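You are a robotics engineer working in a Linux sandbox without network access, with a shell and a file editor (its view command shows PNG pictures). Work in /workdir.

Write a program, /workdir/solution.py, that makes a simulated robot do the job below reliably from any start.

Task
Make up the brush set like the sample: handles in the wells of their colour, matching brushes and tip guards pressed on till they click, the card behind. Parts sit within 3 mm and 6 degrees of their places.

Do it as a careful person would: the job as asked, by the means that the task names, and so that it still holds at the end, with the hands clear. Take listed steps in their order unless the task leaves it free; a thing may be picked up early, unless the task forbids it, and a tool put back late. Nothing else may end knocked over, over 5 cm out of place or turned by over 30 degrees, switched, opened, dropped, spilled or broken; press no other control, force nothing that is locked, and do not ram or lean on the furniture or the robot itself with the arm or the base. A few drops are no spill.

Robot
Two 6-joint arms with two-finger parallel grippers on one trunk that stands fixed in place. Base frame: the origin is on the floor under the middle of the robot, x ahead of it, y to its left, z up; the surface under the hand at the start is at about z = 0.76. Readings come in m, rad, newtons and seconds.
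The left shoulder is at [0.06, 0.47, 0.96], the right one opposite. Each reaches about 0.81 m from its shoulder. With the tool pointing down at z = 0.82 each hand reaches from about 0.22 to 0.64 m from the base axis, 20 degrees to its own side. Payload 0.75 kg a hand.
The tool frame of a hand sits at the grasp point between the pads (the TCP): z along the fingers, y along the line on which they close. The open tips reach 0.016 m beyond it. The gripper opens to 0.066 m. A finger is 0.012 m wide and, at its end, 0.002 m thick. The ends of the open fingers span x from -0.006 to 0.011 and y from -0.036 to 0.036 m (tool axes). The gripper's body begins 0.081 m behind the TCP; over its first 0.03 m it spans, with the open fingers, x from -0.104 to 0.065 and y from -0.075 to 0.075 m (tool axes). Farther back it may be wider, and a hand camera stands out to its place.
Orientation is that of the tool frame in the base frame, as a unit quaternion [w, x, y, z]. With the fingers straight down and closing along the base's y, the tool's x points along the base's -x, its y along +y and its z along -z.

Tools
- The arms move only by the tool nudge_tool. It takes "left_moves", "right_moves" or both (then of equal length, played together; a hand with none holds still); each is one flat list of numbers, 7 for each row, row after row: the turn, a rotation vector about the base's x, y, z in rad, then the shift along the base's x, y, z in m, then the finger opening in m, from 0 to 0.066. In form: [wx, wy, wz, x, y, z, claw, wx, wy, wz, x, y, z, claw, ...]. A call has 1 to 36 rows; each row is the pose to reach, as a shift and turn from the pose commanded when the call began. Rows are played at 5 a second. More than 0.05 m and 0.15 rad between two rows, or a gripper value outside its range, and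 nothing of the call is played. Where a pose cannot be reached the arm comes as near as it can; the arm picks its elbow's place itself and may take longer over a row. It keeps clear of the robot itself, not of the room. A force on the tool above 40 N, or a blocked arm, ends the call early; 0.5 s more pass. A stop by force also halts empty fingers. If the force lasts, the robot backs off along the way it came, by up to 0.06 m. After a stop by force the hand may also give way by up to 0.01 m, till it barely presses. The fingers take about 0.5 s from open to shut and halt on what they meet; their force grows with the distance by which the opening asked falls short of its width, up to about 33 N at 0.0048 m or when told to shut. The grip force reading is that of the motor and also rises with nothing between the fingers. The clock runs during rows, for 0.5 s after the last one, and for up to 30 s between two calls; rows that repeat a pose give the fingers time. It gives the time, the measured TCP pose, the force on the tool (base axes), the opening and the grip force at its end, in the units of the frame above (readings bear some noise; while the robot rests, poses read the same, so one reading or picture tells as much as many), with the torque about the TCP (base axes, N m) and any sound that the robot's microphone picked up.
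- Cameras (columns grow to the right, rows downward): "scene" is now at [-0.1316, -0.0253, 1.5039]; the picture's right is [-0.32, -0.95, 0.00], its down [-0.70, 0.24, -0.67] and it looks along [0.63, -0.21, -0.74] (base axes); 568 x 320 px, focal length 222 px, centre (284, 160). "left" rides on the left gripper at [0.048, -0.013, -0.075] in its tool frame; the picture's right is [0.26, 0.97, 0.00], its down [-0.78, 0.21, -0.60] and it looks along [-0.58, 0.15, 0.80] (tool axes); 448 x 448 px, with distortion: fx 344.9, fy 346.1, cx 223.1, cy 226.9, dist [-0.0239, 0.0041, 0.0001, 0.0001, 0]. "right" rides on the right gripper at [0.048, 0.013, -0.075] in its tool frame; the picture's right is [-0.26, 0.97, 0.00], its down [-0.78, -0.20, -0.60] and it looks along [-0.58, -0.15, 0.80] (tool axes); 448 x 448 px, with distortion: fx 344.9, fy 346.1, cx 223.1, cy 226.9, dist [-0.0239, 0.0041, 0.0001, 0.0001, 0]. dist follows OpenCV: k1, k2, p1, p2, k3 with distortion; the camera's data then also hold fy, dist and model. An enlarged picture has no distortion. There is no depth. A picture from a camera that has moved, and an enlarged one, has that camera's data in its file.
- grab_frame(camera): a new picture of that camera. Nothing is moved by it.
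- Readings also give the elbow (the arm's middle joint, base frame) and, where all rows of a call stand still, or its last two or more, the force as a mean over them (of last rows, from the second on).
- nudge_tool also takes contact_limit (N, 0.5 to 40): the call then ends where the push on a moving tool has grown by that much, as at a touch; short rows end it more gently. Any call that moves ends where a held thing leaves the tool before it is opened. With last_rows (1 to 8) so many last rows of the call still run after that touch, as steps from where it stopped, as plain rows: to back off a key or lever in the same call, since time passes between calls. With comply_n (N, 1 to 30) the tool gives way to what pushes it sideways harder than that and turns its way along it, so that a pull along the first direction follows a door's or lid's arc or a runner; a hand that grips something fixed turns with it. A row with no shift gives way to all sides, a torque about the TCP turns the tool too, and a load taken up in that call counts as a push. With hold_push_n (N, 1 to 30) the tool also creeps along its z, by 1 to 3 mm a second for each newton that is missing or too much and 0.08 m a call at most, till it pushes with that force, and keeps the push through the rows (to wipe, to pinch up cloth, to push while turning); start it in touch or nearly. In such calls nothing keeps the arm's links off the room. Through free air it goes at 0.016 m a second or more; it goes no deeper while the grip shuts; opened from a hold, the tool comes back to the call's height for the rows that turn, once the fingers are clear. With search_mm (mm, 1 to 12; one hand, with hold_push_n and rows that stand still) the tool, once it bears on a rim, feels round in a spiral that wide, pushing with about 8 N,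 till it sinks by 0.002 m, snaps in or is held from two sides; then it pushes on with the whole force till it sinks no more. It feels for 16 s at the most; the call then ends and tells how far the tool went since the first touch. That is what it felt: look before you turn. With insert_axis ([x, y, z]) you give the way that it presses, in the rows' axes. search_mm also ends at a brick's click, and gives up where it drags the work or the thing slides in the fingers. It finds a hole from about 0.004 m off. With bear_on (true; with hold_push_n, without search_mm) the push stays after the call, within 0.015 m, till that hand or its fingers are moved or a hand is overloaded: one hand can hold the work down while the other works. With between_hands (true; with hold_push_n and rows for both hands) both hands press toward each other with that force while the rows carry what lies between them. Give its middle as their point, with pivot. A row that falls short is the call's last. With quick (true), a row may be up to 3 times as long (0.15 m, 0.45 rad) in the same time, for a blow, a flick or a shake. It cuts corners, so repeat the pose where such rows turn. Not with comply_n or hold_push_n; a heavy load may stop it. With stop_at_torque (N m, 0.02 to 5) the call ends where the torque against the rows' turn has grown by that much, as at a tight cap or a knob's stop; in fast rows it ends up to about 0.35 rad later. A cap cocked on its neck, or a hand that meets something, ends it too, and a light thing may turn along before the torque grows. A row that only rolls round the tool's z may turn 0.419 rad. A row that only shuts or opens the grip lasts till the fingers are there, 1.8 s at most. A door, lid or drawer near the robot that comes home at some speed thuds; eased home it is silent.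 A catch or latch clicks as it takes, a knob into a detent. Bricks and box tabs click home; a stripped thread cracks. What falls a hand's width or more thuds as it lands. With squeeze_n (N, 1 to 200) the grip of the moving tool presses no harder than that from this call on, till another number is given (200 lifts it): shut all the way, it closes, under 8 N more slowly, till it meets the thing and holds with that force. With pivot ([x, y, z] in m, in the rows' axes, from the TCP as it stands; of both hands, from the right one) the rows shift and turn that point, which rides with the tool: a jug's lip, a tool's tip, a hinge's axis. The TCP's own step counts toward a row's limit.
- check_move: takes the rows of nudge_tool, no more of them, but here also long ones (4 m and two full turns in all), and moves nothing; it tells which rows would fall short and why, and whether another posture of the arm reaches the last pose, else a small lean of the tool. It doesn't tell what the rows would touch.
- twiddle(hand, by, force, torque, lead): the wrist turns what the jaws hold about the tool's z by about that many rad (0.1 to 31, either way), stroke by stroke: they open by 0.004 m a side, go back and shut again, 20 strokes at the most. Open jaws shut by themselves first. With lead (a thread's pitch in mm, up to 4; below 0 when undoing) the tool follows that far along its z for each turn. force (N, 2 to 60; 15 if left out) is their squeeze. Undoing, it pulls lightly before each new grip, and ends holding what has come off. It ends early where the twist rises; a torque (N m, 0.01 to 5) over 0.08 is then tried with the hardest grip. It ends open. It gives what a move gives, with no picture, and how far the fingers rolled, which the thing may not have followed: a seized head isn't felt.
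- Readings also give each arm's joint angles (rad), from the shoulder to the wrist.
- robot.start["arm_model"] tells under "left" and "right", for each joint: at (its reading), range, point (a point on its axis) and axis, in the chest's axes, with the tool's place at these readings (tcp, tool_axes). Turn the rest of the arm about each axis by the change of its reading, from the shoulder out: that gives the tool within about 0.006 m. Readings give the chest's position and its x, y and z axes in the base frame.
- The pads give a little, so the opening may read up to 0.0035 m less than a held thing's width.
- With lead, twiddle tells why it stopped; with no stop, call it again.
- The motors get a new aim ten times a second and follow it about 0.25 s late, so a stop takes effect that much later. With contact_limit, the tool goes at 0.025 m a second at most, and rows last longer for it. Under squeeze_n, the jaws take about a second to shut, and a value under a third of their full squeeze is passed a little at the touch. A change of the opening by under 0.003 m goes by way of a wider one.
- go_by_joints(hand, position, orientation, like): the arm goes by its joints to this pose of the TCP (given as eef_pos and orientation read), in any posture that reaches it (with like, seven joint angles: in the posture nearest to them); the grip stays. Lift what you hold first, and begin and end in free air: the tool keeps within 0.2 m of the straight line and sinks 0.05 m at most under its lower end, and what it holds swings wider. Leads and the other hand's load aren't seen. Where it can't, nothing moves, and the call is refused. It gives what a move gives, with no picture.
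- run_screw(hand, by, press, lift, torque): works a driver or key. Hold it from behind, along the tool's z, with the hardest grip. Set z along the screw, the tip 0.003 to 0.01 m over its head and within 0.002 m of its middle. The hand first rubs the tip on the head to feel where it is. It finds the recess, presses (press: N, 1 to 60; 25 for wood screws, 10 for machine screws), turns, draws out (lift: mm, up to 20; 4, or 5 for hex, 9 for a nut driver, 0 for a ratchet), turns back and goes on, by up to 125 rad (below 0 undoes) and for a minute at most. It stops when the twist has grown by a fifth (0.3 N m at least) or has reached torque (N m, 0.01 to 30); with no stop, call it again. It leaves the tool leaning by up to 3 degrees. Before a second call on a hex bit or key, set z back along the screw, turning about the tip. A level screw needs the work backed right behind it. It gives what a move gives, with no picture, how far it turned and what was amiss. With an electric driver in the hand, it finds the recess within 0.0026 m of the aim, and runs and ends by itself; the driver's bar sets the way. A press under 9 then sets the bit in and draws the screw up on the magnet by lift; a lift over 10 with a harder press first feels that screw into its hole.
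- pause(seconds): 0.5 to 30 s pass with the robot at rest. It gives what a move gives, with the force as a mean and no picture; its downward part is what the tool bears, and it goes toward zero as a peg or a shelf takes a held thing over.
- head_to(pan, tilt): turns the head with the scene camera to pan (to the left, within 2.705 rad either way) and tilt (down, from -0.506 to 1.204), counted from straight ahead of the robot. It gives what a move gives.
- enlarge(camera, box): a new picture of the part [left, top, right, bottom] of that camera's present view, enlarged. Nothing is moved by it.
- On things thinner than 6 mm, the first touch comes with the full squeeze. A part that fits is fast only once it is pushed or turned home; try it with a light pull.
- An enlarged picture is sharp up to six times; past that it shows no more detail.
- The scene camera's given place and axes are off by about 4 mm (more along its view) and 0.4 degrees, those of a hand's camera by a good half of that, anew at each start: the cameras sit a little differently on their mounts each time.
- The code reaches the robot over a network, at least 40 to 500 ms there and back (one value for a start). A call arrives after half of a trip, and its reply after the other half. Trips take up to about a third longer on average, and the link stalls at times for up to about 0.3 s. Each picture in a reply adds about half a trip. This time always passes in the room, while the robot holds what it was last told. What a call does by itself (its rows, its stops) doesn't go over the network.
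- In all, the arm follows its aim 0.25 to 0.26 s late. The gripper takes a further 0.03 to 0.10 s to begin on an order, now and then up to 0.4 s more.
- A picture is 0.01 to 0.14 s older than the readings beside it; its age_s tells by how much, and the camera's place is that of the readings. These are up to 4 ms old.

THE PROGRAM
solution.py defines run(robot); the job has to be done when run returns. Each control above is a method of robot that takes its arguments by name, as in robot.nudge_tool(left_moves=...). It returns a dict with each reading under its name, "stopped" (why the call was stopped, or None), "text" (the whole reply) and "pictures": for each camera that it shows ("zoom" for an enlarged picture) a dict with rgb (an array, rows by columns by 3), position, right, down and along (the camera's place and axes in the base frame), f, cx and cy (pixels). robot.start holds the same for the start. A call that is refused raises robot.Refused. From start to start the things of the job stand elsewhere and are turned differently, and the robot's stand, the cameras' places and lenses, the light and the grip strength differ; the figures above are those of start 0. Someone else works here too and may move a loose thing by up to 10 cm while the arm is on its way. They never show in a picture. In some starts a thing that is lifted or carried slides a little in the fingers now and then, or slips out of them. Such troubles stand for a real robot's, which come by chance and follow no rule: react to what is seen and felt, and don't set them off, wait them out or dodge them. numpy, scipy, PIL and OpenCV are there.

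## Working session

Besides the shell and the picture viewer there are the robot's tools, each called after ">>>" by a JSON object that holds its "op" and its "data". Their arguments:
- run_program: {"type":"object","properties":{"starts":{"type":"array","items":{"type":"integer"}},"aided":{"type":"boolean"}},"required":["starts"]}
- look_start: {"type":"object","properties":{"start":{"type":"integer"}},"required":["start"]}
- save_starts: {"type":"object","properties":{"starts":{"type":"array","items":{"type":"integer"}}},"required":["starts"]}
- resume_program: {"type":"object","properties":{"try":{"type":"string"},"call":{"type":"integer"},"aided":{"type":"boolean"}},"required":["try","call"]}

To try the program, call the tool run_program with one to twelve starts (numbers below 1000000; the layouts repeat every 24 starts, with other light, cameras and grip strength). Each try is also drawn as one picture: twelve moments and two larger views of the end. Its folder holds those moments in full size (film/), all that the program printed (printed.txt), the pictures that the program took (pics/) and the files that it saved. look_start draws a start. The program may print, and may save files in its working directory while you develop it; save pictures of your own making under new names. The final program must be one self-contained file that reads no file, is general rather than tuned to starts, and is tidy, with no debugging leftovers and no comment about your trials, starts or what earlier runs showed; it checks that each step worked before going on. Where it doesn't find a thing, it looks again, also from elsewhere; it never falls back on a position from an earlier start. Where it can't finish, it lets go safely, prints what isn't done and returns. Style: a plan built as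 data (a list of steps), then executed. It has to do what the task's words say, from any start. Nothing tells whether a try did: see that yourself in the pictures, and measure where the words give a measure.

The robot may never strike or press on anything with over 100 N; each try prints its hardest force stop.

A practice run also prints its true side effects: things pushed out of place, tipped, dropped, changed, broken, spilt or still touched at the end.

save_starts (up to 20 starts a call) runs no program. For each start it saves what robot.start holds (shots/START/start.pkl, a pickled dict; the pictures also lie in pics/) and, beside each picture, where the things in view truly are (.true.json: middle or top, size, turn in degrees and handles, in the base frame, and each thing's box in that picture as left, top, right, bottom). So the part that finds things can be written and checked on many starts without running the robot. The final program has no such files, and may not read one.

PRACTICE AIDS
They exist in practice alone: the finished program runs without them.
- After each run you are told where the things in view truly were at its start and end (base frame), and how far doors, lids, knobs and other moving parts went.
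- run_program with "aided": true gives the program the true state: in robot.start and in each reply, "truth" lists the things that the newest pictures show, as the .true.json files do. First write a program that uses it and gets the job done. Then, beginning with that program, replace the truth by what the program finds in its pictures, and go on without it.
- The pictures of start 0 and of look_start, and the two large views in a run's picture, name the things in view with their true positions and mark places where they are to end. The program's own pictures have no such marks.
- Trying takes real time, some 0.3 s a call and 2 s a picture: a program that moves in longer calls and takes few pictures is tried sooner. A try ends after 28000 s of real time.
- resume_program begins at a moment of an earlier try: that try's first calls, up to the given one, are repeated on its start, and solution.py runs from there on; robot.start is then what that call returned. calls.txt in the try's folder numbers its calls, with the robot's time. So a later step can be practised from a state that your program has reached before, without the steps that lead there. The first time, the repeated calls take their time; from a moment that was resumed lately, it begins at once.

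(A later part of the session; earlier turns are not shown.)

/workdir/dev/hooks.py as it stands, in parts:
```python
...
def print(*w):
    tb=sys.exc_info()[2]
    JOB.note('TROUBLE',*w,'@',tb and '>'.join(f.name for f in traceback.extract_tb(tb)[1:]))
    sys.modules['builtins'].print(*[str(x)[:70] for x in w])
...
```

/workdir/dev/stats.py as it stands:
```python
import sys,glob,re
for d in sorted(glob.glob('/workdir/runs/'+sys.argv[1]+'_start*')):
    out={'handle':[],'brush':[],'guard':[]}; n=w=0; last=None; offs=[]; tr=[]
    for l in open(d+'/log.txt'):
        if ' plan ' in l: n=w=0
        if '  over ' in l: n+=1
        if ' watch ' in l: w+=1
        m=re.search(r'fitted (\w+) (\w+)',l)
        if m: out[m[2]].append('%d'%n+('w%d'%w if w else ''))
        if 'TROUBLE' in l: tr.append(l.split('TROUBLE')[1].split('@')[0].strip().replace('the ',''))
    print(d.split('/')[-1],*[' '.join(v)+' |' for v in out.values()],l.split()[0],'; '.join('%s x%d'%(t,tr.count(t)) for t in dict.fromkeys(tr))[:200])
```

>>> {"op": "run_program", "data": {"starts": [181,185,168,169,170,171,172,173,174,175,176,177]}}

```text
start 181: the program ran to its end; ended at 864 s after 450 calls; force stops 0; side effects: none; picture: runs/032_start181/film.png
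truly, at the start (base frame, m): empty brush stand middle [0.364, -0.129, 0.778], turned -91.0 degrees; red handle middle [0.502, 0.085, 0.809], turned -89.0 degrees; yellow handle middle [0.5, 0.193, 0.809], turned -89.0 degrees; green handle middle [0.504, 0.031, 0.809], turned -89.0 degrees; blue handle middle [0.501, 0.139, 0.809], turned -89.0 degrees; header card middle [0.485, -0.406, 0.826], turned -84.0 degrees; thin nylon brush middle [0.373, -0.392, 0.837], turned -84.0 degrees; red tip guard middle [0.399, 0.037, 0.777], turned 12.0 degrees; slim nylon brush middle [0.385, -0.499, 0.837], turned -84.0 degrees; yellow tip guard middle [0.406, 0.137, 0.777], turned -89.0 degrees; medium nylon brush middle [0.367, -0.338, 0.837], turned -84.0 degrees; green tip guard middle [0.408, 0.205, 0.777], turned 155.0 degrees; thick nylon brush middle [0.303, -0.497, 0.777], turned 110.0 degrees; blue tip guard middle [0.407, 0.083, 0.777], turned -89.0 degrees; handle board middle [0.457, 0.111, 0.77], turned -89.0 degrees; brush board middle [0.426, -0.413, 0.772], turned -84.0 degrees
truly, at the end (base frame, m): empty brush stand middle [0.364, -0.129, 0.778], turned -91.0 degrees; red handle middle [0.356, -0.057, 0.808], turned -90.0 degrees; yellow handle middle [0.354, -0.105, 0.808], turned -142.0 degrees; green handle middle [0.353, -0.153, 0.808], turned -40.0 degrees; blue handle middle [0.352, -0.201, 0.808], turned -111.0 degrees; header card middle [0.387, -0.129, 0.826], turned -91.0 degrees; thin nylon brush middle [0.356, -0.057, 0.901], turned -76.0 degrees; red tip guard middle [0.356, -0.057, 0.968], turned -21.0 degrees; slim nylon brush middle [0.354, -0.105, 0.901], turned 174.0 degrees; yellow tip guard middle [0.354, -0.105, 0.968], turned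 -62.0 degrees; medium nylon brush middle [0.353, -0.153, 0.901], turned -45.0 degrees; green tip guard middle [0.353, -0.153, 0.968], turned -177.0 degrees; thick nylon brush middle [0.352, -0.201, 0.901], turned -89.0 degrees; blue tip guard middle [0.352, -0.201, 0.968], turned -90.0 degrees; brush board middle [0.425, -0.412, 0.772], turned -85.0 degrees
truly, parts that move: bench drawer slides from 0 (shut) to 250 (open) mm: 0 at the start, 0 to 0 on the way, 0 at the end; black feeder lever turns from 0 (shut) to 8 (open) degrees: -0 at the start, -0 to -0 on the way, -0 at the end; picker slide slides from 0 (shut) to 22 (open) mm: -0 at the start, -0 to -0 on the way, -0 at the end; white clamp lever turns from 0 (shut) to 60 (open) degrees: 0 at the start, 0 to 0 on the way, 0 at the end

start 185: the program ran to its end; ended at 921 s after 489 calls; force stops 0; side effects: none; picture: runs/032_start185/film.png
truly, at the start (base frame, m): empty brush stand middle [0.479, -0.146, 0.778], turned -93.0 degrees; red handle middle [0.468, 0.144, 0.809], turned -81.0 degrees; yellow handle middle [0.452, 0.251, 0.809], turned -81.0 degrees; green handle middle [0.467, 0.118, 0.809], turned -55.0 degrees; blue handle middle [0.46, 0.198, 0.809], turned -81.0 degrees; header card middle [0.491, -0.438, 0.826], turned -99.0 degrees; thin nylon brush middle [0.387, -0.394, 0.837], turned -99.0 degrees; red tip guard middle [0.382, 0.077, 0.777], turned -81.0 degrees; slim nylon brush middle [0.37, -0.501, 0.837], turned -99.0 degrees; yellow tip guard middle [0.352, 0.164, 0.777], turned -59.0 degrees; medium nylon brush middle [0.395, -0.34, 0.837], turned -99.0 degrees; thick nylon brush middle [0.397, -0.53, 0.787], turned 167.0 degrees; blue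 tip guard middle [0.374, 0.13, 0.777], turned -81.0 degrees; handle board middle [0.42, 0.164, 0.77], turned -81.0 degrees; brush board middle [0.432, -0.428, 0.772], turned -99.0 degrees; bench drawer middle [0.408, -0.07, 0.669], slid to 0.0 (shut 0.0, open 0.25)
truly, at the end (base frame, m): empty brush stand middle [0.479, -0.146, 0.778], turned -93.0 degrees; red handle middle [0.473, -0.073, 0.808], turned -45.0 degrees; yellow handle middle [0.47, -0.121, 0.808], turned -82.0 degrees; green handle middle [0.467, -0.17, 0.808], turned -17.0 degrees; blue handle middle [0.464, -0.217, 0.808], turned -116.0 degrees; header card middle [0.5, -0.147, 0.825], turned -93.0 degrees; thin nylon brush middle [0.473, -0.073, 0.901], turned -82.0 degrees; red tip guard middle [0.473, -0.073, 0.968], turned -95.0 degrees; slim nylon brush middle [0.47, -0.121, 0.901], turned -141.0 degrees; yellow tip guard middle [0.47, -0.121, 0.968], turned -53.0 degrees; medium nylon brush middle [0.467, -0.17, 0.901], turned -87.0 degrees; green tip guard middle [0.467, -0.17, 0.968], turned -103.0 degrees; thick nylon brush middle [0.464, -0.217, 0.901], turned -107.0 degrees; blue tip guard middle [0.464, -0.217, 0.968], turned -105.0 degrees; brush board middle [0.428, -0.427, 0.772], turned -100.0 degrees
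truly, parts that move: bench drawer slides from 0 (shut) to 250 (open) mm: 0 at the start, 0 to 0 on the way, 0 at the end; black feeder lever turns from 0 (shut) to 8 (open) degrees: -0 at the start, -0 to -0 on the way, -0 at the end; blue rod lock knob turns from 0 (shut) to 120 (open) degrees: -0 at the start, -0 to -0 on the way, -0 at the end; picker slide slides from 0 (shut) to 22 (open) mm: -0 at the start, -0 to -0 on the way, -0 at the end; taped feeder weight slides from 50 (shut) to 158 (open) mm: 49.4 at the start, 49.4 to 49.4 on the way, 49.4 at the end; white clamp lever turns from 0 (shut) to 60 (open) degrees: 0 at the start, 0 to 0 on the way, 0 at the end; green start button slides from 0 (shut) to 3 (open) mm: -0 at the start, -0 to -0 on the way, -0 at the end

start 168: the program ran to its end; ended at 1008 s after 429 calls; force stops 0; side effects: none; picture: runs/032_start168/film.png
truly, at the start (base frame, m): empty brush stand middle [0.407, -0.147, 0.778], turned 155.0 degrees; red handle middle [0.454, 0.103, 0.809], turned -90.0 degrees; yellow handle middle [0.455, 0.211, 0.809], turned -90.0 degrees; green handle middle [0.454, 0.049, 0.809], turned -90.0 degrees; blue handle middle [0.455, 0.157, 0.809], turned -90.0 degrees; header card middle [0.501, -0.406, 0.826], turned -82.0 degrees; thin nylon brush middle [0.389, -0.395, 0.837], turned -82.0 degrees; red tip guard middle [0.365, 0.065, 0.777], turned 93.0 degrees; slim nylon brush middle [0.403, -0.502, 0.837], turned -82.0 degrees; yellow tip guard middle [0.379, 0.172, 0.777], turned -46.0 degrees; medium nylon brush middle [0.381, -0.341, 0.837], turned -82.0 degrees; green tip guard middle [0.36, 0.211, 0.777], turned -90.0 degrees; thick nylon brush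 middle [0.396, -0.448, 0.837], turned -82.0 degrees; blue tip guard middle [0.359, 0.103, 0.777], turned -90.0 degrees; handle board middle [0.41, 0.13, 0.77], turned -90.0 degrees; brush board middle [0.442, -0.415, 0.772], turned -82.0 degrees
truly, at the end (base frame, m): empty brush stand middle [0.407, -0.147, 0.778], turned 155.0 degrees; red handle middle [0.477, -0.166, 0.808], turned -74.0 degrees; yellow handle middle [0.434, -0.146, 0.808], turned 155.0 degrees; green handle middle [0.391, -0.126, 0.808], turned -7.0 degrees; blue handle middle [0.346, -0.106, 0.808], turned -63.0 degrees; header card middle [0.398, -0.165, 0.825], turned 156.0 degrees; thin nylon brush middle [0.477, -0.166, 0.901], turned -8.0 degrees; red tip guard middle [0.477, -0.166, 0.968], turned 89.0 degrees; slim nylon brush middle [0.434, -0.146, 0.901], turned -26.0 degrees; yellow tip guard middle [0.434, -0.146, 0.968], turned -20.0 degrees; medium nylon brush middle [0.391, -0.126, 0.901], turned -15.0 degrees; green tip guard middle [0.391, -0.126, 0.968], turned -134.0 degrees; thick nylon brush middle [0.346, -0.106, 0.901], turned -75.0 degrees; blue tip guard middle [0.346, -0.106, 0.968], turned -103.0 degrees
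truly, parts that move: bench drawer slides from 0 (shut) to 250 (open) mm: 0 at the start, 0 to 0 on the way, 0 at the end; black feeder lever turns from 0 (shut) to 8 (open) degrees: -0 at the start, -0 to -0 on the way, -0 at the end; white clamp lever turns from 0 (shut) to 60 (open) degrees: 0 at the start, 0 to 0 on the way, 0 at the end; green start button slides from 0 (shut) to 3 (open) mm: -0 at the start, -0 to -0 on the way, -0 at the end; hook spindle turns from 0 (shut) to 360 (open) degrees: 0 at the start, 0 to 0 on the way, 0 at the end

start 169: the program ran to its end; ended at 889 s after 447 calls; force stops 0; side effects: none; picture: runs/032_start169/film.png
truly, at the start (base frame, m): empty brush stand middle [0.444, -0.119, 0.778], turned -42.0 degrees; red handle middle [0.469, 0.091, 0.809], turned -89.0 degrees; yellow handle middle [0.467, 0.199, 0.809], turned -89.0 degrees; green handle middle [0.47, 0.037, 0.809], turned -89.0 degrees; blue handle middle [0.468, 0.145, 0.809], turned -89.0 degrees; header card middle [0.461, -0.378, 0.826], turned -91.0 degrees; thin nylon brush middle [0.351, -0.349, 0.837], turned -91.0 degrees; red tip guard middle [0.375, 0.035, 0.777], turned -89.0 degrees; slim nylon brush middle [0.349, -0.457, 0.837], turned -91.0 degrees; yellow tip guard middle [0.373, 0.143, 0.777], turned -89.0 degrees; medium nylon brush middle [0.353, -0.295, 0.837], turned -91.0 degrees; green tip guard middle [0.372, 0.197, 0.777], turned -89.0 degrees; thick nylon brush middle [0.35, -0.403, 0.837], turned -91.0 degrees; blue tip guard middle [0.374, 0.089, 0.777], turned -89.0 degrees; handle board middle [0.424, 0.117, 0.77], turned -89.0 degrees; brush board middle [0.401, -0.377, 0.772], turned -91.0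 degrees
truly, at the end (base frame, m): empty brush stand middle [0.444, -0.119, 0.778], turned -42.0 degrees; red handle middle [0.384, -0.079, 0.808], turned -75.0 degrees; yellow handle middle [0.419, -0.111, 0.808], turned -58.0 degrees; green handle middle [0.454, -0.143, 0.808], turned -121.0 degrees; blue handle middle [0.491, -0.176, 0.808], turned 148.0 degrees; header card middle [0.458, -0.104, 0.825], turned -42.0 degrees; thin nylon brush middle [0.384, -0.079, 0.901], turned -38.0 degrees; red tip guard middle [0.384, -0.079, 0.968], turned -104.0 degrees; slim nylon brush middle [0.419, -0.111, 0.901], turned -124.0 degrees; yellow tip guard middle [0.419, -0.111, 0.968], turned -121.0 degrees; medium nylon brush middle [0.454, -0.143, 0.901], turned 48.0 degrees; green tip guard middle [0.454, -0.143, 0.968], turned -171.0 degrees; thick nylon brush middle [0.491, -0.176, 0.901], turned -94.0 degrees; blue tip guard middle [0.491, -0.176, 0.968], turned -111.0 degrees
truly, parts that move: bench drawer slides from 0 (shut) to 250 (open) mm: 0 at the start, 0 to 0 on the way, 0 at the end; black feeder lever turns from 0 (shut) to 8 (open) degrees: -0 at the start, -0 to -0 on the way, -0 at the end; blue rod lock knob turns from 0 (shut) to 120 (open) degrees: -0 at the start, -0 to -0 on the way, -0 at the end; picker slide slides from 0 (shut) to 22 (open) mm: -0 at the start, -0 to -0 on the way, -0 at the end

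start 170: the program ran to its end; ended at 749 s after 413 calls; force stops 0; side effects: none; picture: runs/032_start170/film.png
truly, at the start (base frame, m): empty brush stand middle [0.426, -0.113, 0.778], turned -173.0 degrees; red handle middle [0.459, 0.081, 0.809], turned -89.0 degrees; yellow handle middle [0.457, 0.189, 0.809], turned -89.0 degrees; green handle middle [0.459, 0.027, 0.809], turned -89.0 degrees; blue handle middle [0.458, 0.135, 0.809], turned -89.0 degrees; header card middle [0.506, -0.402, 0.826], turned -86.0 degrees; thin nylon brush middle [0.394, -0.382, 0.837], turned -86.0 degrees; red tip guard middle [0.363, 0.014, 0.777], turned -129.0 degrees; slim nylon brush middle [0.401, -0.49, 0.837], turned -86.0 degrees; yellow tip guard middle [0.363, 0.134, 0.777], turned -89.0 degrees; medium nylon brush middle [0.391, -0.328, 0.837], turned -86.0 degrees; green tip guard middle [0.362, 0.188, 0.777], turned -89.0 degrees; thick nylon brush middle [0.397, -0.436, 0.837], turned -86.0 degrees; blue tip guard middle [0.364, 0.08, 0.777], turned -89.0 degrees; handle board middle [0.413, 0.107, 0.77], turned -89.0 degrees; brush board middle [0.446, -0.406, 0.772], turned -86.0 degrees
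truly, at the end (base frame, m): empty brush stand middle [0.426, -0.113, 0.778], turned -173.0 degrees; red handle middle [0.497, -0.093, 0.808], turned -122.0 degrees; yellow handle middle [0.449, -0.098, 0.808], turned -62.0 degrees; green handle middle [0.401, -0.104, 0.808], turned -113.0 degrees; blue handle middle [0.354, -0.111, 0.808], turned -161.0 degrees; header card middle [0.429, -0.133, 0.825], turned -173.0 degrees; thin nylon brush middle [0.497, -0.093, 0.901], turned 30.0 degrees; red tip guard middle [0.497, -0.093, 0.968], turned -133.0 degrees; slim nylon brush middle [0.449, -0.098, 0.901], turned 50.0 degrees; yellow tip guard middle [0.449, -0.098, 0.968], turned -122.0 degrees; medium nylon brush middle [0.401, -0.104, 0.901], turned -60.0 degrees; green tip guard middle [0.401, -0.104, 0.968], turned -73.0 degrees; thick nylon brush middle [0.354, -0.111, 0.901], turned -38.0 degrees; blue tip guard middle [0.354, -0.111, 0.968], turned -103.0 degrees
truly, parts that move: bench drawer slides from 0 (shut) to 250 (open) mm: 0 at the start, 0 to 0 on the way, 0 at the end; black feeder lever turns from 0 (shut) to 8 (open) degrees: -0 at the start, -0 to -0 on the way, -0 at the end; blue rod lock knob turns from 0 (shut) to 120 (open) degrees: -0 at the start, -0 to -0 on the way, -0 at the end

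start 171: the program ran to its end; ended at 892 s after 434 calls; force stops 0; side effects: none; picture: runs/032_start171/film.png
truly, at the start (base frame, m): empty brush stand middle [0.418, -0.089, 0.778], turned -172.0 degrees; red handle middle [0.478, 0.121, 0.809], turned -86.0 degrees; yellow handle middle [0.47, 0.229, 0.809], turned -86.0 degrees; green handle middle [0.482, 0.067, 0.809], turned -86.0 degrees; blue handle middle [0.474, 0.175, 0.809], turned -86.0 degrees; header card middle [0.497, -0.35, 0.826], turned -85.0 degrees; thin nylon brush middle [0.385, -0.333, 0.837], turned -85.0 degrees; red tip guard middle [0.393, 0.073, 0.777], turned -53.0 degrees; slim nylon brush middle [0.395, -0.44, 0.837], turned -85.0 degrees; yellow tip guard middle [0.379, 0.168, 0.777], turned -86.0 degrees; medium nylon brush middle [0.381, -0.279, 0.837], turned -85.0 degrees; green tip guard middle [0.375, 0.238, 0.777], turned -48.0 degrees; thick nylon brush middle [0.39, -0.386, 0.837], turned -85.0 degrees; blue tip guard middle [0.374, 0.104, 0.777], turned 12.0 degrees; brush board middle [0.438, -0.355, 0.772], turned -85.0 degrees; handle board middle [0.431, 0.145, 0.77], turned -86.0 degrees
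truly, at the end (base frame, m): empty brush stand middle [0.418, -0.089, 0.778], turned -172.0 degrees; red handle middle [0.489, -0.068, 0.808], turned 173.0 degrees; yellow handle middle [0.44, -0.075, 0.808], turned -86.0 degrees; green handle middle [0.393, -0.081, 0.808], turned -127.0 degrees; blue handle middle [0.346, -0.087, 0.808], turned -78.0 degrees; header card middle [0.421, -0.11, 0.825], turned -172.0 degrees; thin nylon brush middle [0.489, -0.068, 0.901], turned -7.0 degrees; red tip guard middle [0.489, -0.068, 0.968], turned -65.0 degrees; slim nylon brush middle [0.44, -0.075, 0.901], turned -9.0 degrees; yellow tip guard middle [0.44, -0.075, 0.968], turned 173.0 degrees; medium nylon brush middle [0.393, -0.081, 0.901], turned -12.0 degrees; green tip guard middle [0.393, -0.081, 0.968], turned -129.0 degrees; thick nylon brush middle [0.346, -0.087, 0.901], turned -36.0 degrees; blue tip guard middle [0.346, -0.087, 0.968], turned 1.0 degrees
truly, parts that move: bench drawer slides from 0 (shut) to 250 (open) mm: 0 at the start, 0 to 0 on the way, 0 at the end; black feeder lever turns from 0 (shut) to 8 (open) degrees: -0 at the start, -0 to -0 on the way, -0 at the end; picker slide slides from 0 (shut) to 22 (open) mm: -0 at the start, -0 to -0 on the way, -0 at the end
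the yellow brush is not in the hand as it should be

start 172: the program ran to its end; ended at 877 s after 460 calls; force stops 0; side effects: none; picture: runs/032_start172/film.png
truly, at the start (base frame, m): empty brush stand middle [0.401, -0.151, 0.778], turned 53.0 degrees; red handle middle [0.505, 0.071, 0.809], turned -88.0 degrees; yellow handle middle [0.502, 0.179, 0.809], turned -88.0 degrees; green handle middle [0.507, 0.017, 0.809], turned -88.0 degrees; blue handle middle [0.503, 0.125, 0.809], turned -88.0 degrees; header card middle [0.47, -0.394, 0.826], turned -92.0 degrees; thin nylon brush middle [0.36, -0.363, 0.837], turned -92.0 degrees; slim nylon brush middle [0.357, -0.471, 0.837], turned -92.0 degrees; medium nylon brush middle [0.362, -0.309, 0.837], turned -92.0 degrees; thick nylon brush middle [0.359, -0.417, 0.837], turned -92.0 degrees; brush board middle [0.41, -0.392, 0.772], turned -92.0 degrees; dotted arm cloth middle [0.61, -0.292, 0.766], its own corners [[0.547, -0.159, 0.763], [0.575, -0.431, 0.763], [0.58, -0.432, 0.769], [0.553, -0.161, 0.769]], 53% lying open; bristle hank middle [0.618, 0.385, 0.774], turned -90.0 degrees; paper band middle [0.618, 0.385, 0.774], turned -90.0 degrees; hairpin wire middle [0.689, -0.278, 0.76], turned -81.0 degrees; hairpin wire middle [0.69, -0.271, 0.762], turned -83.0 degrees
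truly, at the end (base frame, m): empty brush stand middle [0.401, -0.151, 0.778], turned 53.0 degrees; red handle middle [0.365, -0.215, 0.808], turned -144.0 degrees; yellow handle middle [0.394, -0.177, 0.808], turned -128.0 degrees; green handle middle [0.424, -0.139, 0.808], turned -60.0 degrees; blue handle middle [0.453, -0.1, 0.808], turned 174.0 degrees; header card middle [0.384, -0.139, 0.825], turned 53.0 degrees; thin nylon brush middle [0.365, -0.215, 0.901], turned -118.0 degrees; red tip guard middle [0.365, -0.215, 0.968], turned -95.0 degrees; slim nylon brush middle [0.394, -0.177, 0.901], turned 174.0 degrees; yellow tip guard middle [0.394, -0.177, 0.968], turned 77.0 degrees; medium nylon brush middle [0.424, -0.139, 0.901], turned -175.0 degrees; green tip guard middle [0.424, -0.139, 0.968], turned -67.0 degrees; thick nylon brush middle [0.453, -0.1, 0.901], turned 180.0 degrees; blue tip guard middle [0.453, -0.1, 0.968], turned -104.0 degrees; brush board middle [0.409, -0.392, 0.772], turned -91.0 degrees
truly, parts that move: bench drawer slides from 0 (shut) to 250 (open) mm: 0 at the start, 0 to 0 on the way, 0 at the end; black feeder lever turns from 0 (shut) to 8 (open) degrees: -0 at the start, -0 to -0 on the way, -0 at the end; picker slide slides from 0 (shut) to 22 (open) mm: -0 at the start, -0 to -0 on the way, -0 at the end; white clamp lever turns from 0 (shut) to 60 (open) degrees: 0 at the start, 0 to 0 on the way, 0 at the end

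start 173: the program ran to its end; ended at 736 s after 402 calls; force stops 0; side effects: none; picture: runs/032_start173/film.png
truly, at the start (base frame, m): empty brush stand middle [0.421, -0.129, 0.778], turned -170.0 degrees; red handle middle [0.467, 0.075, 0.809], turned -82.0 degrees; yellow handle middle [0.452, 0.182, 0.809], turned -82.0 degrees; green handle middle [0.474, 0.022, 0.809], turned -82.0 degrees; blue handle middle [0.459, 0.129, 0.809], turned -82.0 degrees; header card middle [0.511, -0.381, 0.826], turned -89.0 degrees; thin nylon brush middle [0.401, -0.355, 0.837], turned -89.0 degrees; red tip guard middle [0.38, 0.009, 0.777], turned -82.0 degrees; slim nylon brush middle [0.402, -0.463, 0.837], turned -89.0 degrees; yellow tip guard middle [0.365, 0.116, 0.777], turned -82.0 degrees; medium nylon brush middle [0.401, -0.301, 0.837], turned -89.0 degrees; green tip guard middle [0.376, 0.175, 0.777], turned 27.0 degrees; thick nylon brush middle [0.402, -0.409, 0.837], turned -89.0 degrees; blue tip guard middle [0.373, 0.062, 0.777], turned -82.0 degrees; brush board middle [0.452, -0.382, 0.772], turned -89.0 degrees; handle board middle [0.418, 0.096, 0.77], turned -82.0 degrees
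truly, at the end (base frame, m): empty brush stand middle [0.421, -0.129, 0.778], turned -170.0 degrees; red handle middle [0.489, -0.104, 0.808], turned -61.0 degrees; yellow handle middle [0.442, -0.113, 0.808], turned -50.0 degrees; green handle middle [0.395, -0.122, 0.808], turned -112.0 degrees; blue handle middle [0.348, -0.13, 0.808], turned -179.0 degrees; header card middle [0.424, -0.149, 0.825], turned -170.0 degrees; thin nylon brush middle [0.489, -0.104, 0.901], turned -15.0 degrees; red tip guard middle [0.489, -0.104, 0.968], turned -81.0 degrees; slim nylon brush middle [0.442, -0.113, 0.901], turned -18.0 degrees; yellow tip guard middle [0.442, -0.113, 0.968], turned -110.0 degrees; medium nylon brush middle [0.395, -0.122, 0.901], turned -17.0 degrees; green tip guard middle [0.395, -0.122, 0.968], turned 9.0 degrees; thick nylon brush middle [0.348, -0.13, 0.901], turned -48.0 degrees; blue tip guard middle [0.348, -0.13, 0.968], turned -91.0 degrees
truly, parts that move: bench drawer slides from 0 (shut) to 250 (open) mm: 0 at the start, 0 to 0 on the way, 0 at the end; black feeder lever turns from 0 (shut) to 8 (open) degrees: -0 at the start, -0 to -0 on the way, -0 at the end

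start 174: the program ran to its end; ended at 750 s after 397 calls; force stops 0; side effects: none; picture: runs/032_start174/film.png
truly, at the start (base frame, m): empty brush stand middle [0.377, -0.113, 0.778], turned 142.0 degrees; red handle middle [0.4, 0.135, 0.809], turned -94.0 degrees; yellow handle middle [0.406, 0.243, 0.809], turned -94.0 degrees; green handle middle [0.396, 0.082, 0.809], turned -94.0 degrees; blue handle middle [0.403, 0.189, 0.809], turned -94.0 degrees; header card middle [0.424, -0.35, 0.826], turned -90.0 degrees; thin nylon brush middle [0.314, -0.323, 0.837], turned -90.0 degrees; red tip guard middle [0.301, 0.088, 0.777], turned -94.0 degrees; slim nylon brush middle [0.315, -0.431, 0.837], turned -90.0 degrees; yellow tip guard middle [0.308, 0.195, 0.777], turned -94.0 degrees; medium nylon brush middle [0.314, -0.269, 0.837], turned -90.0 degrees; green tip guard middle [0.299, 0.248, 0.777], turned 80.0 degrees; thick nylon brush middle [0.314, -0.377, 0.837], turned -90.0 degrees; blue tip guard middle [0.305, 0.141, 0.777], turned -94.0 degrees; brush board middle [0.364, -0.35, 0.772], turned -90.0 degrees; dotted arm cloth middle [0.56, -0.242, 0.766], its own corners [[0.497, -0.109, 0.763], [0.525, -0.381, 0.763], [0.53, -0.382, 0.769], [0.503, -0.111, 0.769]], 53% lying open
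truly, at the end (base frame, m): empty brush stand middle [0.377, -0.113, 0.778], turned 142.0 degrees; red handle middle [0.44, -0.149, 0.808], turned -152.0 degrees; yellow handle middle [0.402, -0.12, 0.808], turned -143.0 degrees; green handle middle [0.365, -0.089, 0.808], turned -42.0 degrees; blue handle middle [0.327, -0.06, 0.808], turned -91.0 degrees; header card middle [0.363, -0.129, 0.825], turned 142.0 degrees; thin nylon brush middle [0.44, -0.149, 0.901], turned 21.0 degrees; red tip guard middle [0.44, -0.149, 0.968], turned -123.0 degrees; slim nylon brush middle [0.402, -0.12, 0.901], turned -108.0 degrees; yellow tip guard middle [0.402, -0.12, 0.968], turned -103.0 degrees; medium nylon brush middle [0.365, -0.089, 0.901], turned -48.0 degrees; green tip guard middle [0.365, -0.089, 0.968], turned 120.0 degrees; thick nylon brush middle [0.327, -0.06, 0.901], turned -39.0 degrees; blue tip guard middle [0.327, -0.06, 0.968], turned -112.0 degrees
truly, parts that move: bench drawer slides from 0 (shut) to 250 (open) mm: 0 at the start, 0 to 0 on the way, 0 at the end; black feeder lever turns from 0 (shut) to 8 (open) degrees: -0 at the start, -0 to -0 on the way, -0 at the end; blue rod lock knob turns from 0 (shut) to 120 (open) degrees: -0 at the start, -0 to -0 on the way, -0 at the end; green start button slides from 0 (shut) to 3 (open) mm: -0 at the start, -0 to -0 on the way, -0 at the end; hook spindle turns from 0 (shut) to 360 (open) degrees: 0 at the start, 0 to 0 on the way, 0 at the end

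start 175: the program ran to its end; ended at 822 s after 446 calls; force stops 0; side effects: none; picture: runs/032_start175/film.png
truly, at the start (base frame, m): empty brush stand middle [0.434, -0.14, 0.778], turned 123.0 degrees; red handle middle [0.452, 0.087, 0.809], turned -90.0 degrees; yellow handle middle [0.452, 0.195, 0.809], turned -90.0 degrees; green handle middle [0.452, 0.033, 0.809], turned -90.0 degrees; blue handle middle [0.452, 0.141, 0.809], turned -90.0 degrees; header card middle [0.486, -0.44, 0.826], turned -96.0 degrees; thin nylon brush middle [0.379, -0.402, 0.837], turned -96.0 degrees; red tip guard middle [0.357, 0.033, 0.777], turned -90.0 degrees; slim nylon brush middle [0.368, -0.509, 0.837], turned -96.0 degrees; yellow tip guard middle [0.357, 0.141, 0.777], turned -90.0 degrees; medium nylon brush middle [0.384, -0.348, 0.837], turned -96.0 degrees; green tip guard middle [0.371, 0.203, 0.777], turned 126.0 degrees; thick nylon brush middle [0.374, -0.456, 0.837], turned -96.0 degrees; blue tip guard middle [0.357, 0.087, 0.777], turned -90.0 degrees; handle board middle [0.407, 0.114, 0.77], turned -90.0 degrees; brush board middle [0.426, -0.434, 0.772], turned -96.0 degrees
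truly, at the end (base frame, m): empty brush stand middle [0.434, -0.14, 0.778], turned 123.0 degrees; red handle middle [0.482, -0.195, 0.808], turned -147.0 degrees; yellow handle middle [0.457, -0.154, 0.808], turned -49.0 degrees; green handle middle [0.43, -0.114, 0.808], turned -110.0 degrees; blue handle middle [0.405, -0.074, 0.808], turned -66.0 degrees; header card middle [0.416, -0.152, 0.825], turned 123.0 degrees; thin nylon brush middle [0.482, -0.195, 0.901], turned -24.0 degrees; red tip guard middle [0.482, -0.195, 0.968], turned -98.0 degrees; slim nylon brush middle [0.457, -0.154, 0.901], turned -4.0 degrees; yellow tip guard middle [0.457, -0.154, 0.968], turned -127.0 degrees; medium nylon brush middle [0.43, -0.114, 0.901], turned -54.0 degrees; green tip guard middle [0.43, -0.114, 0.968], turned 106.0 degrees; thick nylon brush middle [0.405, -0.074, 0.901], turned -93.0 degrees; blue tip guard middle [0.405, -0.074, 0.968], turned -38.0 degrees; brush board middle [0.425, -0.435, 0.772], turned -96.0 degrees
truly, parts that move: bench drawer slides from 0 (shut) to 250 (open) mm: 0 at the start, 0 to 0 on the way, 0 at the end; black feeder lever turns from 0 (shut) to 8 (open) degrees: -0 at the start, -0 to -0 on the way, -0 at the end; blue rod lock knob turns from 0 (shut) to 120 (open) degrees: -0 at the start, -0 to -0 on the way, -0 at the end
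the green guard is not where it was

start 176: the program ran to its end; ended at 815 s after 431 calls; force stops 0; side effects: none; picture: runs/032_start176/film.png
truly, at the start (base frame, m): empty brush stand middle [0.418, -0.121, 0.778], turned 153.0 degrees; red handle middle [0.508, 0.104, 0.809], turned -96.0 degrees; yellow handle middle [0.519, 0.211, 0.809], turned -96.0 degrees; green handle middle [0.503, 0.05, 0.809], turned -96.0 degrees; blue handle middle [0.513, 0.157, 0.809], turned -96.0 degrees; header card middle [0.482, -0.463, 0.826], turned -102.0 degrees; thin nylon brush middle [0.38, -0.413, 0.837], turned -102.0 degrees; red tip guard middle [0.424, 0.057, 0.777], turned -19.0 degrees; slim nylon brush middle [0.358, -0.519, 0.837], turned -102.0 degrees; yellow tip guard middle [0.419, 0.166, 0.777], turned -96.0 degrees; medium nylon brush middle [0.391, -0.36, 0.837], turned -102.0 degrees; green tip guard middle [0.424, 0.22, 0.777], turned -96.0 degrees; thick nylon brush middle [0.369, -0.466, 0.837], turned -102.0 degrees; blue tip guard middle [0.414, 0.113, 0.777], turned -96.0 degrees; handle board middle [0.466, 0.135, 0.77], turned -96.0 degrees; brush board middle [0.423, -0.45, 0.772], turned -102.0 degrees
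truly, at the end (base frame, m): empty brush stand middle [0.418, -0.121, 0.778], turned 153.0 degrees; red handle middle [0.487, -0.144, 0.808], turned -52.0 degrees; yellow handle middle [0.444, -0.122, 0.808], turned 148.0 degrees; green handle middle [0.402, -0.1, 0.808], turned -22.0 degrees; blue handle middle [0.359, -0.078, 0.808], turned -83.0 degrees; header card middle [0.409, -0.14, 0.825], turned 153.0 degrees; thin nylon brush middle [0.487, -0.144, 0.901], turned 61.0 degrees; red tip guard middle [0.487, -0.144, 0.968], turned -35.0 degrees; slim nylon brush middle [0.444, -0.122, 0.901], turned 21.0 degrees; yellow tip guard middle [0.444, -0.122, 0.968], turned -82.0 degrees; medium nylon brush middle [0.402, -0.1, 0.901], turned -39.0 degrees; green tip guard middle [0.402, -0.1, 0.968], turned 178.0 degrees; thick nylon brush middle [0.359, -0.078, 0.901], turned -58.0 degrees; blue tip guard middle [0.359, -0.078, 0.968], turned -63.0 degrees; brush board middle [0.424, -0.45, 0.772], turned -103.0 degrees
truly, parts that move: bench drawer slides from 0 (shut) to 250 (open) mm: 0 at the start, 0 to 0 on the way, 0 at the end; black feeder lever turns from 0 (shut) to 8 (open) degrees: -0 at the start, -0 to -0 on the way, -0 at the end; blue rod lock knob turns from 0 (shut) to 120 (open) degrees: -0 at the start, -0 to -0 on the way, -0 at the end

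start 177: the program ran to its end; ended at 865 s after 410 calls; force stops 0; side effects: none; picture: runs/032_start177/film.png
truly, at the start (base frame, m): empty brush stand middle [0.383, -0.209, 0.778], turned -153.0 degrees; red handle middle [0.435, 0.059, 0.809], turned -84.0 degrees; yellow handle middle [0.425, 0.166, 0.809], turned -84.0 degrees; green handle middle [0.44, 0.005, 0.809], turned -84.0 degrees; blue handle middle [0.43, 0.113, 0.809], turned -84.0 degrees; header card middle [0.433, -0.463, 0.826], turned -95.0 degrees; thin nylon brush middle [0.326, -0.427, 0.837], turned -95.0 degrees; slim nylon brush middle [0.317, -0.535, 0.837], turned -95.0 degrees; medium nylon brush middle [0.33, -0.373, 0.837], turned -95.0 degrees; thick nylon brush middle [0.321, -0.481, 0.837], turned -95.0 degrees; bristle hank middle [0.568, 0.335, 0.774], turned -90.0 degrees; paper band middle [0.568, 0.335, 0.774], turned -90.0 degrees; cup lid middle [0.695, 0.367, 0.884], turned -90.0 degrees; brush board middle [0.373, -0.458, 0.772], turned -95.0 degrees; bristle hank middle [0.55, 0.272, 0.774], turned -20.0 degrees; paper band middle [0.55, 0.272, 0.774], turned -20.0 degrees
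truly, at the end (base frame, m): empty brush stand middle [0.383, -0.209, 0.778], turned -153.0 degrees; red handle middle [0.442, -0.167, 0.808], turned -78.0 degrees; yellow handle middle [0.399, -0.189, 0.808], turned -137.0 degrees; green handle middle [0.356, -0.21, 0.808], turned -108.0 degrees; blue handle middle [0.314, -0.232, 0.808], turned -148.0 degrees; header card middle [0.392, -0.228, 0.825], turned -153.0 degrees; thin nylon brush middle [0.442, -0.167, 0.901], turned 125.0 degrees; red tip guard middle [0.442, -0.167, 0.968], turned -109.0 degrees; slim nylon brush middle [0.399, -0.189, 0.901], turned -77.0 degrees; yellow tip guard middle [0.399, -0.189, 0.968], turned -108.0 degrees; medium nylon brush middle [0.356, -0.21, 0.901], turned -39.0 degrees; green tip guard middle [0.356, -0.21, 0.968], turned -128.0 degrees; thick nylon brush middle [0.314, -0.232, 0.901], turned -171.0 degrees; blue tip guard middle [0.314, -0.232, 0.968], turned -148.0 degrees; brush board middle [0.369, -0.456, 0.772], turned -96.0 degrees
truly, parts that move: blue rod lock knob turns from 0 (shut) to 120 (open) degrees: -0 at the start, -0 to -0 on the way, -0 at the end; bench drawer slides from 0 (shut) to 250 (open) mm: 0 at the start, 0 to 0 on the way, 0 at the end; black feeder lever turns from 0 (shut) to 8 (open) degrees: -0 at the start, -0 to -0 on the way, -0 at the end; taped feeder weight slides from 50 (shut) to 158 (open) mm: 49.4 at the start, 49.4 to 49.4 on the way, 49.4 at the end
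```

```bash
cd /workdir/dev && python3 stats.py 032; cd ..; grep -h "TROUBLE\|LEFT LOOSE\|pop\|thud" runs/032_*/log.txt | cut -c1-200; grep -B12 -A12 TROUBLE runs/032_start171/log.txt | cut -c1-180; grep -B6 -A25 TROUBLE runs/032_start175/log.txt | grep -v shows | cut -c1-180
```

```text
032_start168 1 1 1 1 | 1 1 1 1 | 1w2 1w2 1w2 1w2 | 1004.7 
032_start169 1 1 1 1 | 1 1 1 1 | 1w2 1w2 1w2 1w2 | 888.0 
032_start170 1 1 1 1 | 1 1 1 1 | 1w2 1w2 1w2 1w2 | 748.1 
032_start171 1 1 1 1 | 1 1 2w1 1 | 1w2 1w2 1w2 1w2 | 891.1 yellow brush is not in hand as it should be x1
032_start172 1 1 2w1 1 | 1 1 3w3 1 | 1w2 1w2 1w2 1w2 | 876.4 
032_start173 1 1 1 1 | 1 1 1 2w1 | 1w2 1w2 1w2 1w2 | 735.3 
032_start174 1 1 1 1 | 1 1 1 1 | 1w2 1w2 1w2 1w2 | 749.1 
032_start175 1 1 1 1 | 1 1 1 1 | 1w2 1w2 1w2 1w2 | 821.0 green guard is not where it was x1
032_start176 1 1 1 2w1 | 1 1 1 1 | 1w2 1w2 1w2 1w2 | 814.1 
032_start177 1 1 1 1 | 1 1 1 1 | 1w2 1w2 1w2 1w2 | 862.5 
032_start181 2w1 1 1 1 | 1 1 1 1 | 1w2 1w2 1w2 1w2 | 863.0 
032_start185 1 1 1 1 | 1 1 1 0 | 1w2 1w2 1w2 1w2 | 920.1 
 331.4 #169 TROUBLE the yellow brush is not in the hand as it should be @ fit_next>grasp>shut_on>check_grip
 638.8 #359 TROUBLE the green guard is not where it was @ fit_next>grasp>sight
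 554.3 #290 LEFT LOOSE blue brush [0.0,0.7,1.7,-0.7,0.0,130.3]
 303.8 #156   > nudge_tool None heard: snap
 303.8 #156   press 5 e [-0.3,-0.2,-0.9] w12.6 F [1.0,1.4,8.8] off [-0.2,-0.2,-14.9]
 308.8 #161 sight blue brush [0.3464,-0.0881,0.8344] [-0.2,-0.4,1.0,0.3,0.5,-0.0] 0.9412
 308.8 #161 fitted blue brush [-0.5,-0.4,0.1,-0.5,0.7,-140.0]
 308.8 #161 CHECKPOINT
 308.8 #161 plan yellow brush right 1.669 [-0.3,0.5,2.7,-0.8,-1.0,0.0] 0.016 False
 322.3 #163 sight yellow brush [0.3977,-0.4382,0.7709] [-0.3,2.5,1.9,-0.1,-0.0,-0.0] 0.963
 326.2 #165 settle right 0 [-1.1,0.7,-1.5] [2.7,3.3,-0.9,-3.7,7.1,-0.5] [0.0,0.0,0.0,0.0,0.0,0.0] [-1.0,-1.0,1.0,-1.0,1.0,1.0]
 328.1 #166 settle right 1 [-0.5,0.6,-0.9] [2.7,3.3,-0.9,1.3,2.1,2.5] [-0.4,-1.5,-0.2,2.1,-2.3,0.6] [-1.0,-1.0,1.0,-1.0,1.0,1.0]
 328.1 #167 sight yellow brush [0.3990,-0.4383,0.7705] [0.8,-0.4,-0.3,-0.0,0.1,0.0] 0.9615
 329.9 #168   at e [-1.3,0.0,-1.9] w30.6 F [-3.8,0.9,3.7] 
 331.4 #169   shut e [-1.2,-0.3,-3.1] w19.8 F [-3.3,1.0,5.5] 
 331.4 #169 TROUBLE the yellow brush is not in the hand as it should be @ fit_next>grasp>shut_on>check_grip
 334.4 #171 CHECKPOINT
 334.4 #171 SURVEY
 342.1 #176 stand score 2.496
 342.1 #177 set [-1.0,-0.0,0.6,-0.5,-0.1,-0.2] 0.5647
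 342.1 #178 shows red handle 1
 342.1 #178 shows yellow handle 1
 342.1 #178 shows green handle 0.5
 342.1 #178 shows blue handle 1
 342.1 #178 shows blue brush 1
 342.1 #178 found blue guard [0.3728,0.1071,0.7690] True 0 0.6439
 342.1 #178 found yellow brush [0.3995,-0.4406,0.7690] True 0.015 0.8953
 342.1 #178 found yellow guard [0.3769,0.1706,0.7690] True 0 0.8525
 624.1 #351   > nudge_tool None heard: snap
 624.1 #351   press 3 e [0.4,-0.7,-1.0] w11.2 F [0.7,0.3,6.6] off [1.8,-1.1,-8.0]
 629.1 #356 sight yellow guard [0.4558,-0.1527,0.9616] [-0.1,-0.3,1.2,-0.2,-0.1,-0.1] 1
 629.1 #356 fitted yellow guard [0.9,-0.7,1.0,0.3,0.4,-160.2]
 629.1 #356 CHECKPOINT
 629.1 #356 plan green guard left 3.925 [0.8,0.4,2.5,0.4,-0.6,-0.1] 0.016 False
 638.8 #359 TROUBLE the green guard is not where it was @ fit_next>grasp>sight
 640.3 #360 CHECKPOINT
 640.3 #360 SURVEY
 646.4 #365 stand score 3.147
 646.4 #366 set [1.0,0.2,1.1,0.1,0.1,0.4] 0.791
 646.4 #367 found green guard [0.3404,0.1348,0.7690] True 0 0.7523
 646.4 #367 spots [0.3180,-0.0340,0.7690] [0.3780,0.0280,0.7690] [0.3800,0.0640,0.7690] [0.3180,-0.1020,0.7690] [0.3800,0.1000,0.7690]
 646.4 #367 CHECKPOINT
 646.4 #367 plan None None 45 None None False
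 655.6 #369 found green guard [0.3387,0.1337,0.7690] True 0 0.9086
 660.0 #371 sight green guard [0.3388,0.1347,0.7713] [1.9,-0.9,-2.4,0.4,-0.4,0.1] 0.9873
 660.0 #371 CHECKPOINT
 660.0 #371 plan green guard right 1.068 [1.2,1.0,1.0,-0.1,0.7,0.2] 0.016 False
 673.1 #375 sight green guard [0.3361,0.1337,0.7720] [-2.7,-1.0,0.7,-0.8,0.5,0.1] 0.9588
 676.4 #377 settle right 0 [0.4,-1.9,1.2] [-3.0,-3.9,4.6,5.9,5.3,-6.7] [0.0,0.0,0.0,0.0,0.0,0.0] [1.0,-1.0,1.0,-1.0,-1.0,1.0]
```

View /workdir/runs/032_start177/film.png

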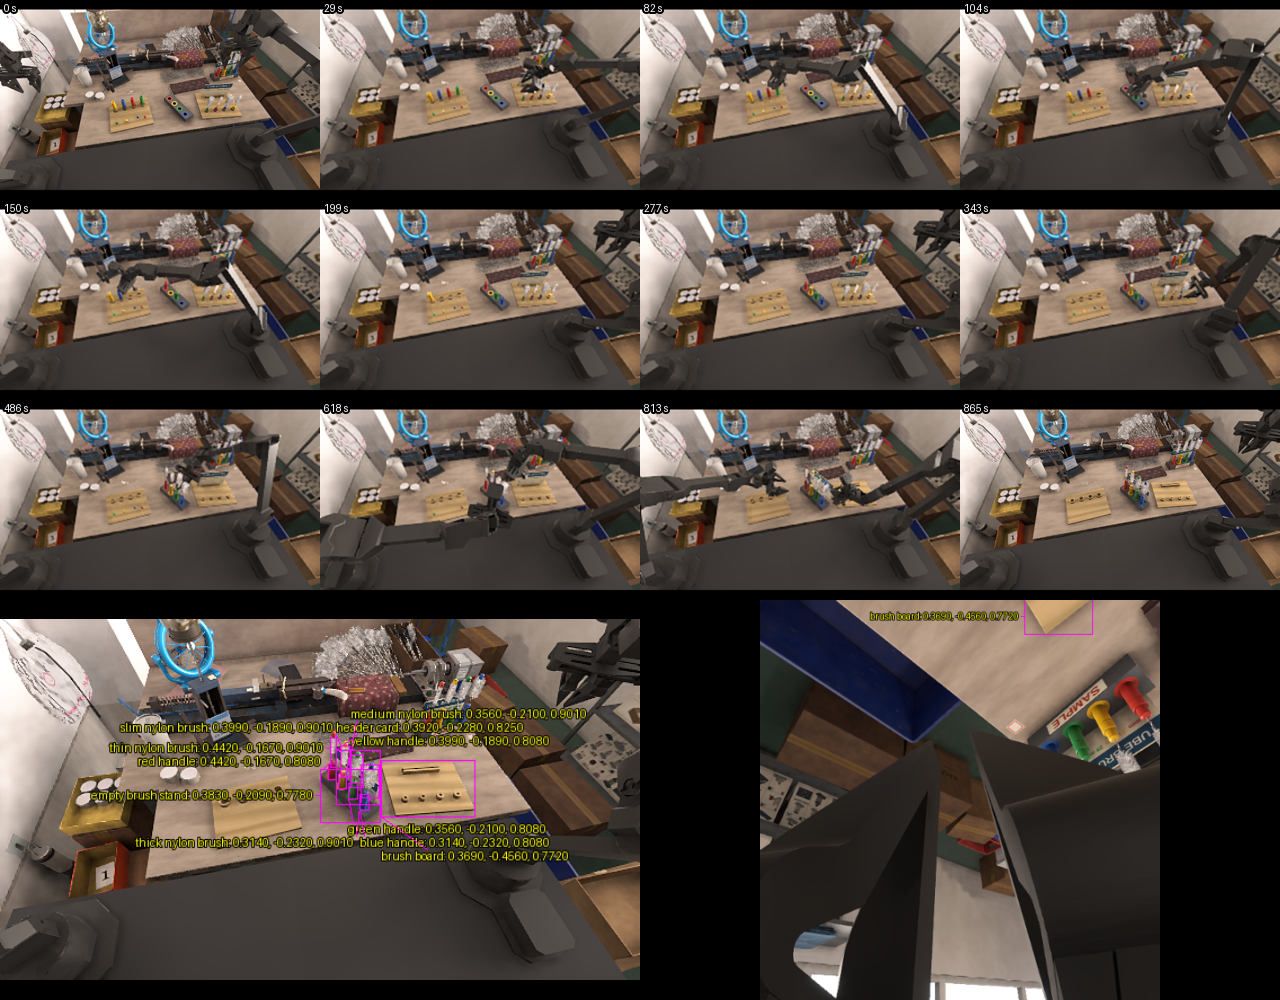

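```bash
cd /workdir && ls runs/032_start181 | grep -v "^ck_"; cat runs/032_start181/printed.txt | head; cat src/d_stand.py | head -40; python3 - <<'EOF'
import numpy as np
D={181:((.364,-.129,-91),(.387,-.129,-91)),185:((.479,-.146,-93),(.5,-.147,-93)),168:((.407,-.147,155),(.398,-.165,156)),169:((.444,-.119,-42),(.458,-.104,-42)),170:((.426,-.113,-173),(.429,-.133,-173)),171:((.418,-.089,-172),(.421,-.11,-172)),172:((.401,-.151,53),(.384,-.139,53)),173:((.421,-.129,-170),(.424,-.149,-170)),174:((.377,-.113,142),(.363,-.129,142)),175:((.434,-.14,123),(.416,-.152,123)),176:((.418,-.121,153),(.409,-.14,153)),177:((.383,-.209,-153),(.392,-.228,-153))}
for k,(s,c) in D.items():
    a=np.radians(s[2]); R=np.array([[np.cos(a),np.sin(a)],[-np.sin(a),np.cos(a)]]); print(k,(R@(np.array(c[:2])-s[:2])*1e3).round(1))
EOF
```

```text
calls.txt
film
film.png
fits
log.txt
pics
printed.txt
raw
solution.py
# ---------------------------------------------------------------- the stand

TABLE, BOARD = 0.76, 0.769
STAND_TOP = TABLE + 0.036
WELLS = {colour: np.array([(i - 1.5) * 0.048, 0.0, 0.0]) for i, colour in enumerate(COLOURS)}
WELL_DEPTH, SLOT_DEPTH = 0.028, 0.021
SLOT_Y, LEDGE = 0.032, 0.007          # the slot lies in a ledge below the top, against the step
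RING_OUTER, RING_INNER = 0.0175, 0.0107

# The outline of a fingertip as its hand's camera sees it: in the tool frame, with y from the pad.
FINGERTIP = np.array([(-5.6, 0.9, 2), (-1.05, -0.25, 16), (8.7, -0.25, 16), (8.7, 2.1, 16), (11.6, 8.05, 2)]) * MM
BETWEEN_TIPS = np.array([4, 0, 16]) * MM


def ring_borders(empty=COLOURS):
    """The borders of the rings round the wells; only an empty well shows the inner one."""
    rims = [(colour, circle(RING_OUTER * 1.002, WELLS[colour])[::-1]) for colour in COLOURS]
    rims += [(colour, circle(RING_INNER * 1.002, WELLS[colour])) for colour in empty]
    return lambda *_: [(colour, rim, np.roll(rim, -1, 0)) for colour, rim in rims]


def ring_centres(pic, colour):
    """Middles of the closed rings of a colour, taken to lie at the height of the stand. Gloss may pale them."""
    vivid, out = pic.vivid(colour), []
    for least in (1, 0.6, 0.35):
        contours, tree = cv2.findContours(np.uint8(vivid > least), cv2.RETR_CCOMP, cv2.CHAIN_APPROX_NONE)
        for i, contour in enumerate(contours):
            if tree[0, i, 3] >= 0 and len(contour) >= 8:
                rim = pic.at_height(contour[:, 0], STAND_TOP)
                centre = rim.mean(0)
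                radii = np.linalg.norm(rim - centre, axis=1)
                if (0.008 < radii.mean() < 0.015 and radii.std() < 0.25 * radii.mean()
                        and all(norm(centre - known) > 0.01 for known in out)):
                    out.append(centre)
    return out


def find_empty_stand(pic):
    """Pose of the stand from its open rings, with the picture's information, or None."""
    rings = [(colour, centre) for colour in COLOURS for centre in ring_centres(pic, colour)]
181 [-0.4 23. ]
185 [-0.1 21. ]
168 [ 0.5 20.1]
169 [ 0.4 20.5]
170 [-0.5 20.2]
171 [-0.  21.2]
172 [-0.6 20.8]
173 [ 0.5 20.2]
174 [ 1.2 21.2]
175 [-0.3 21.6]
176 [-0.6 21. ]
177 [ 0.6 21. ]
```

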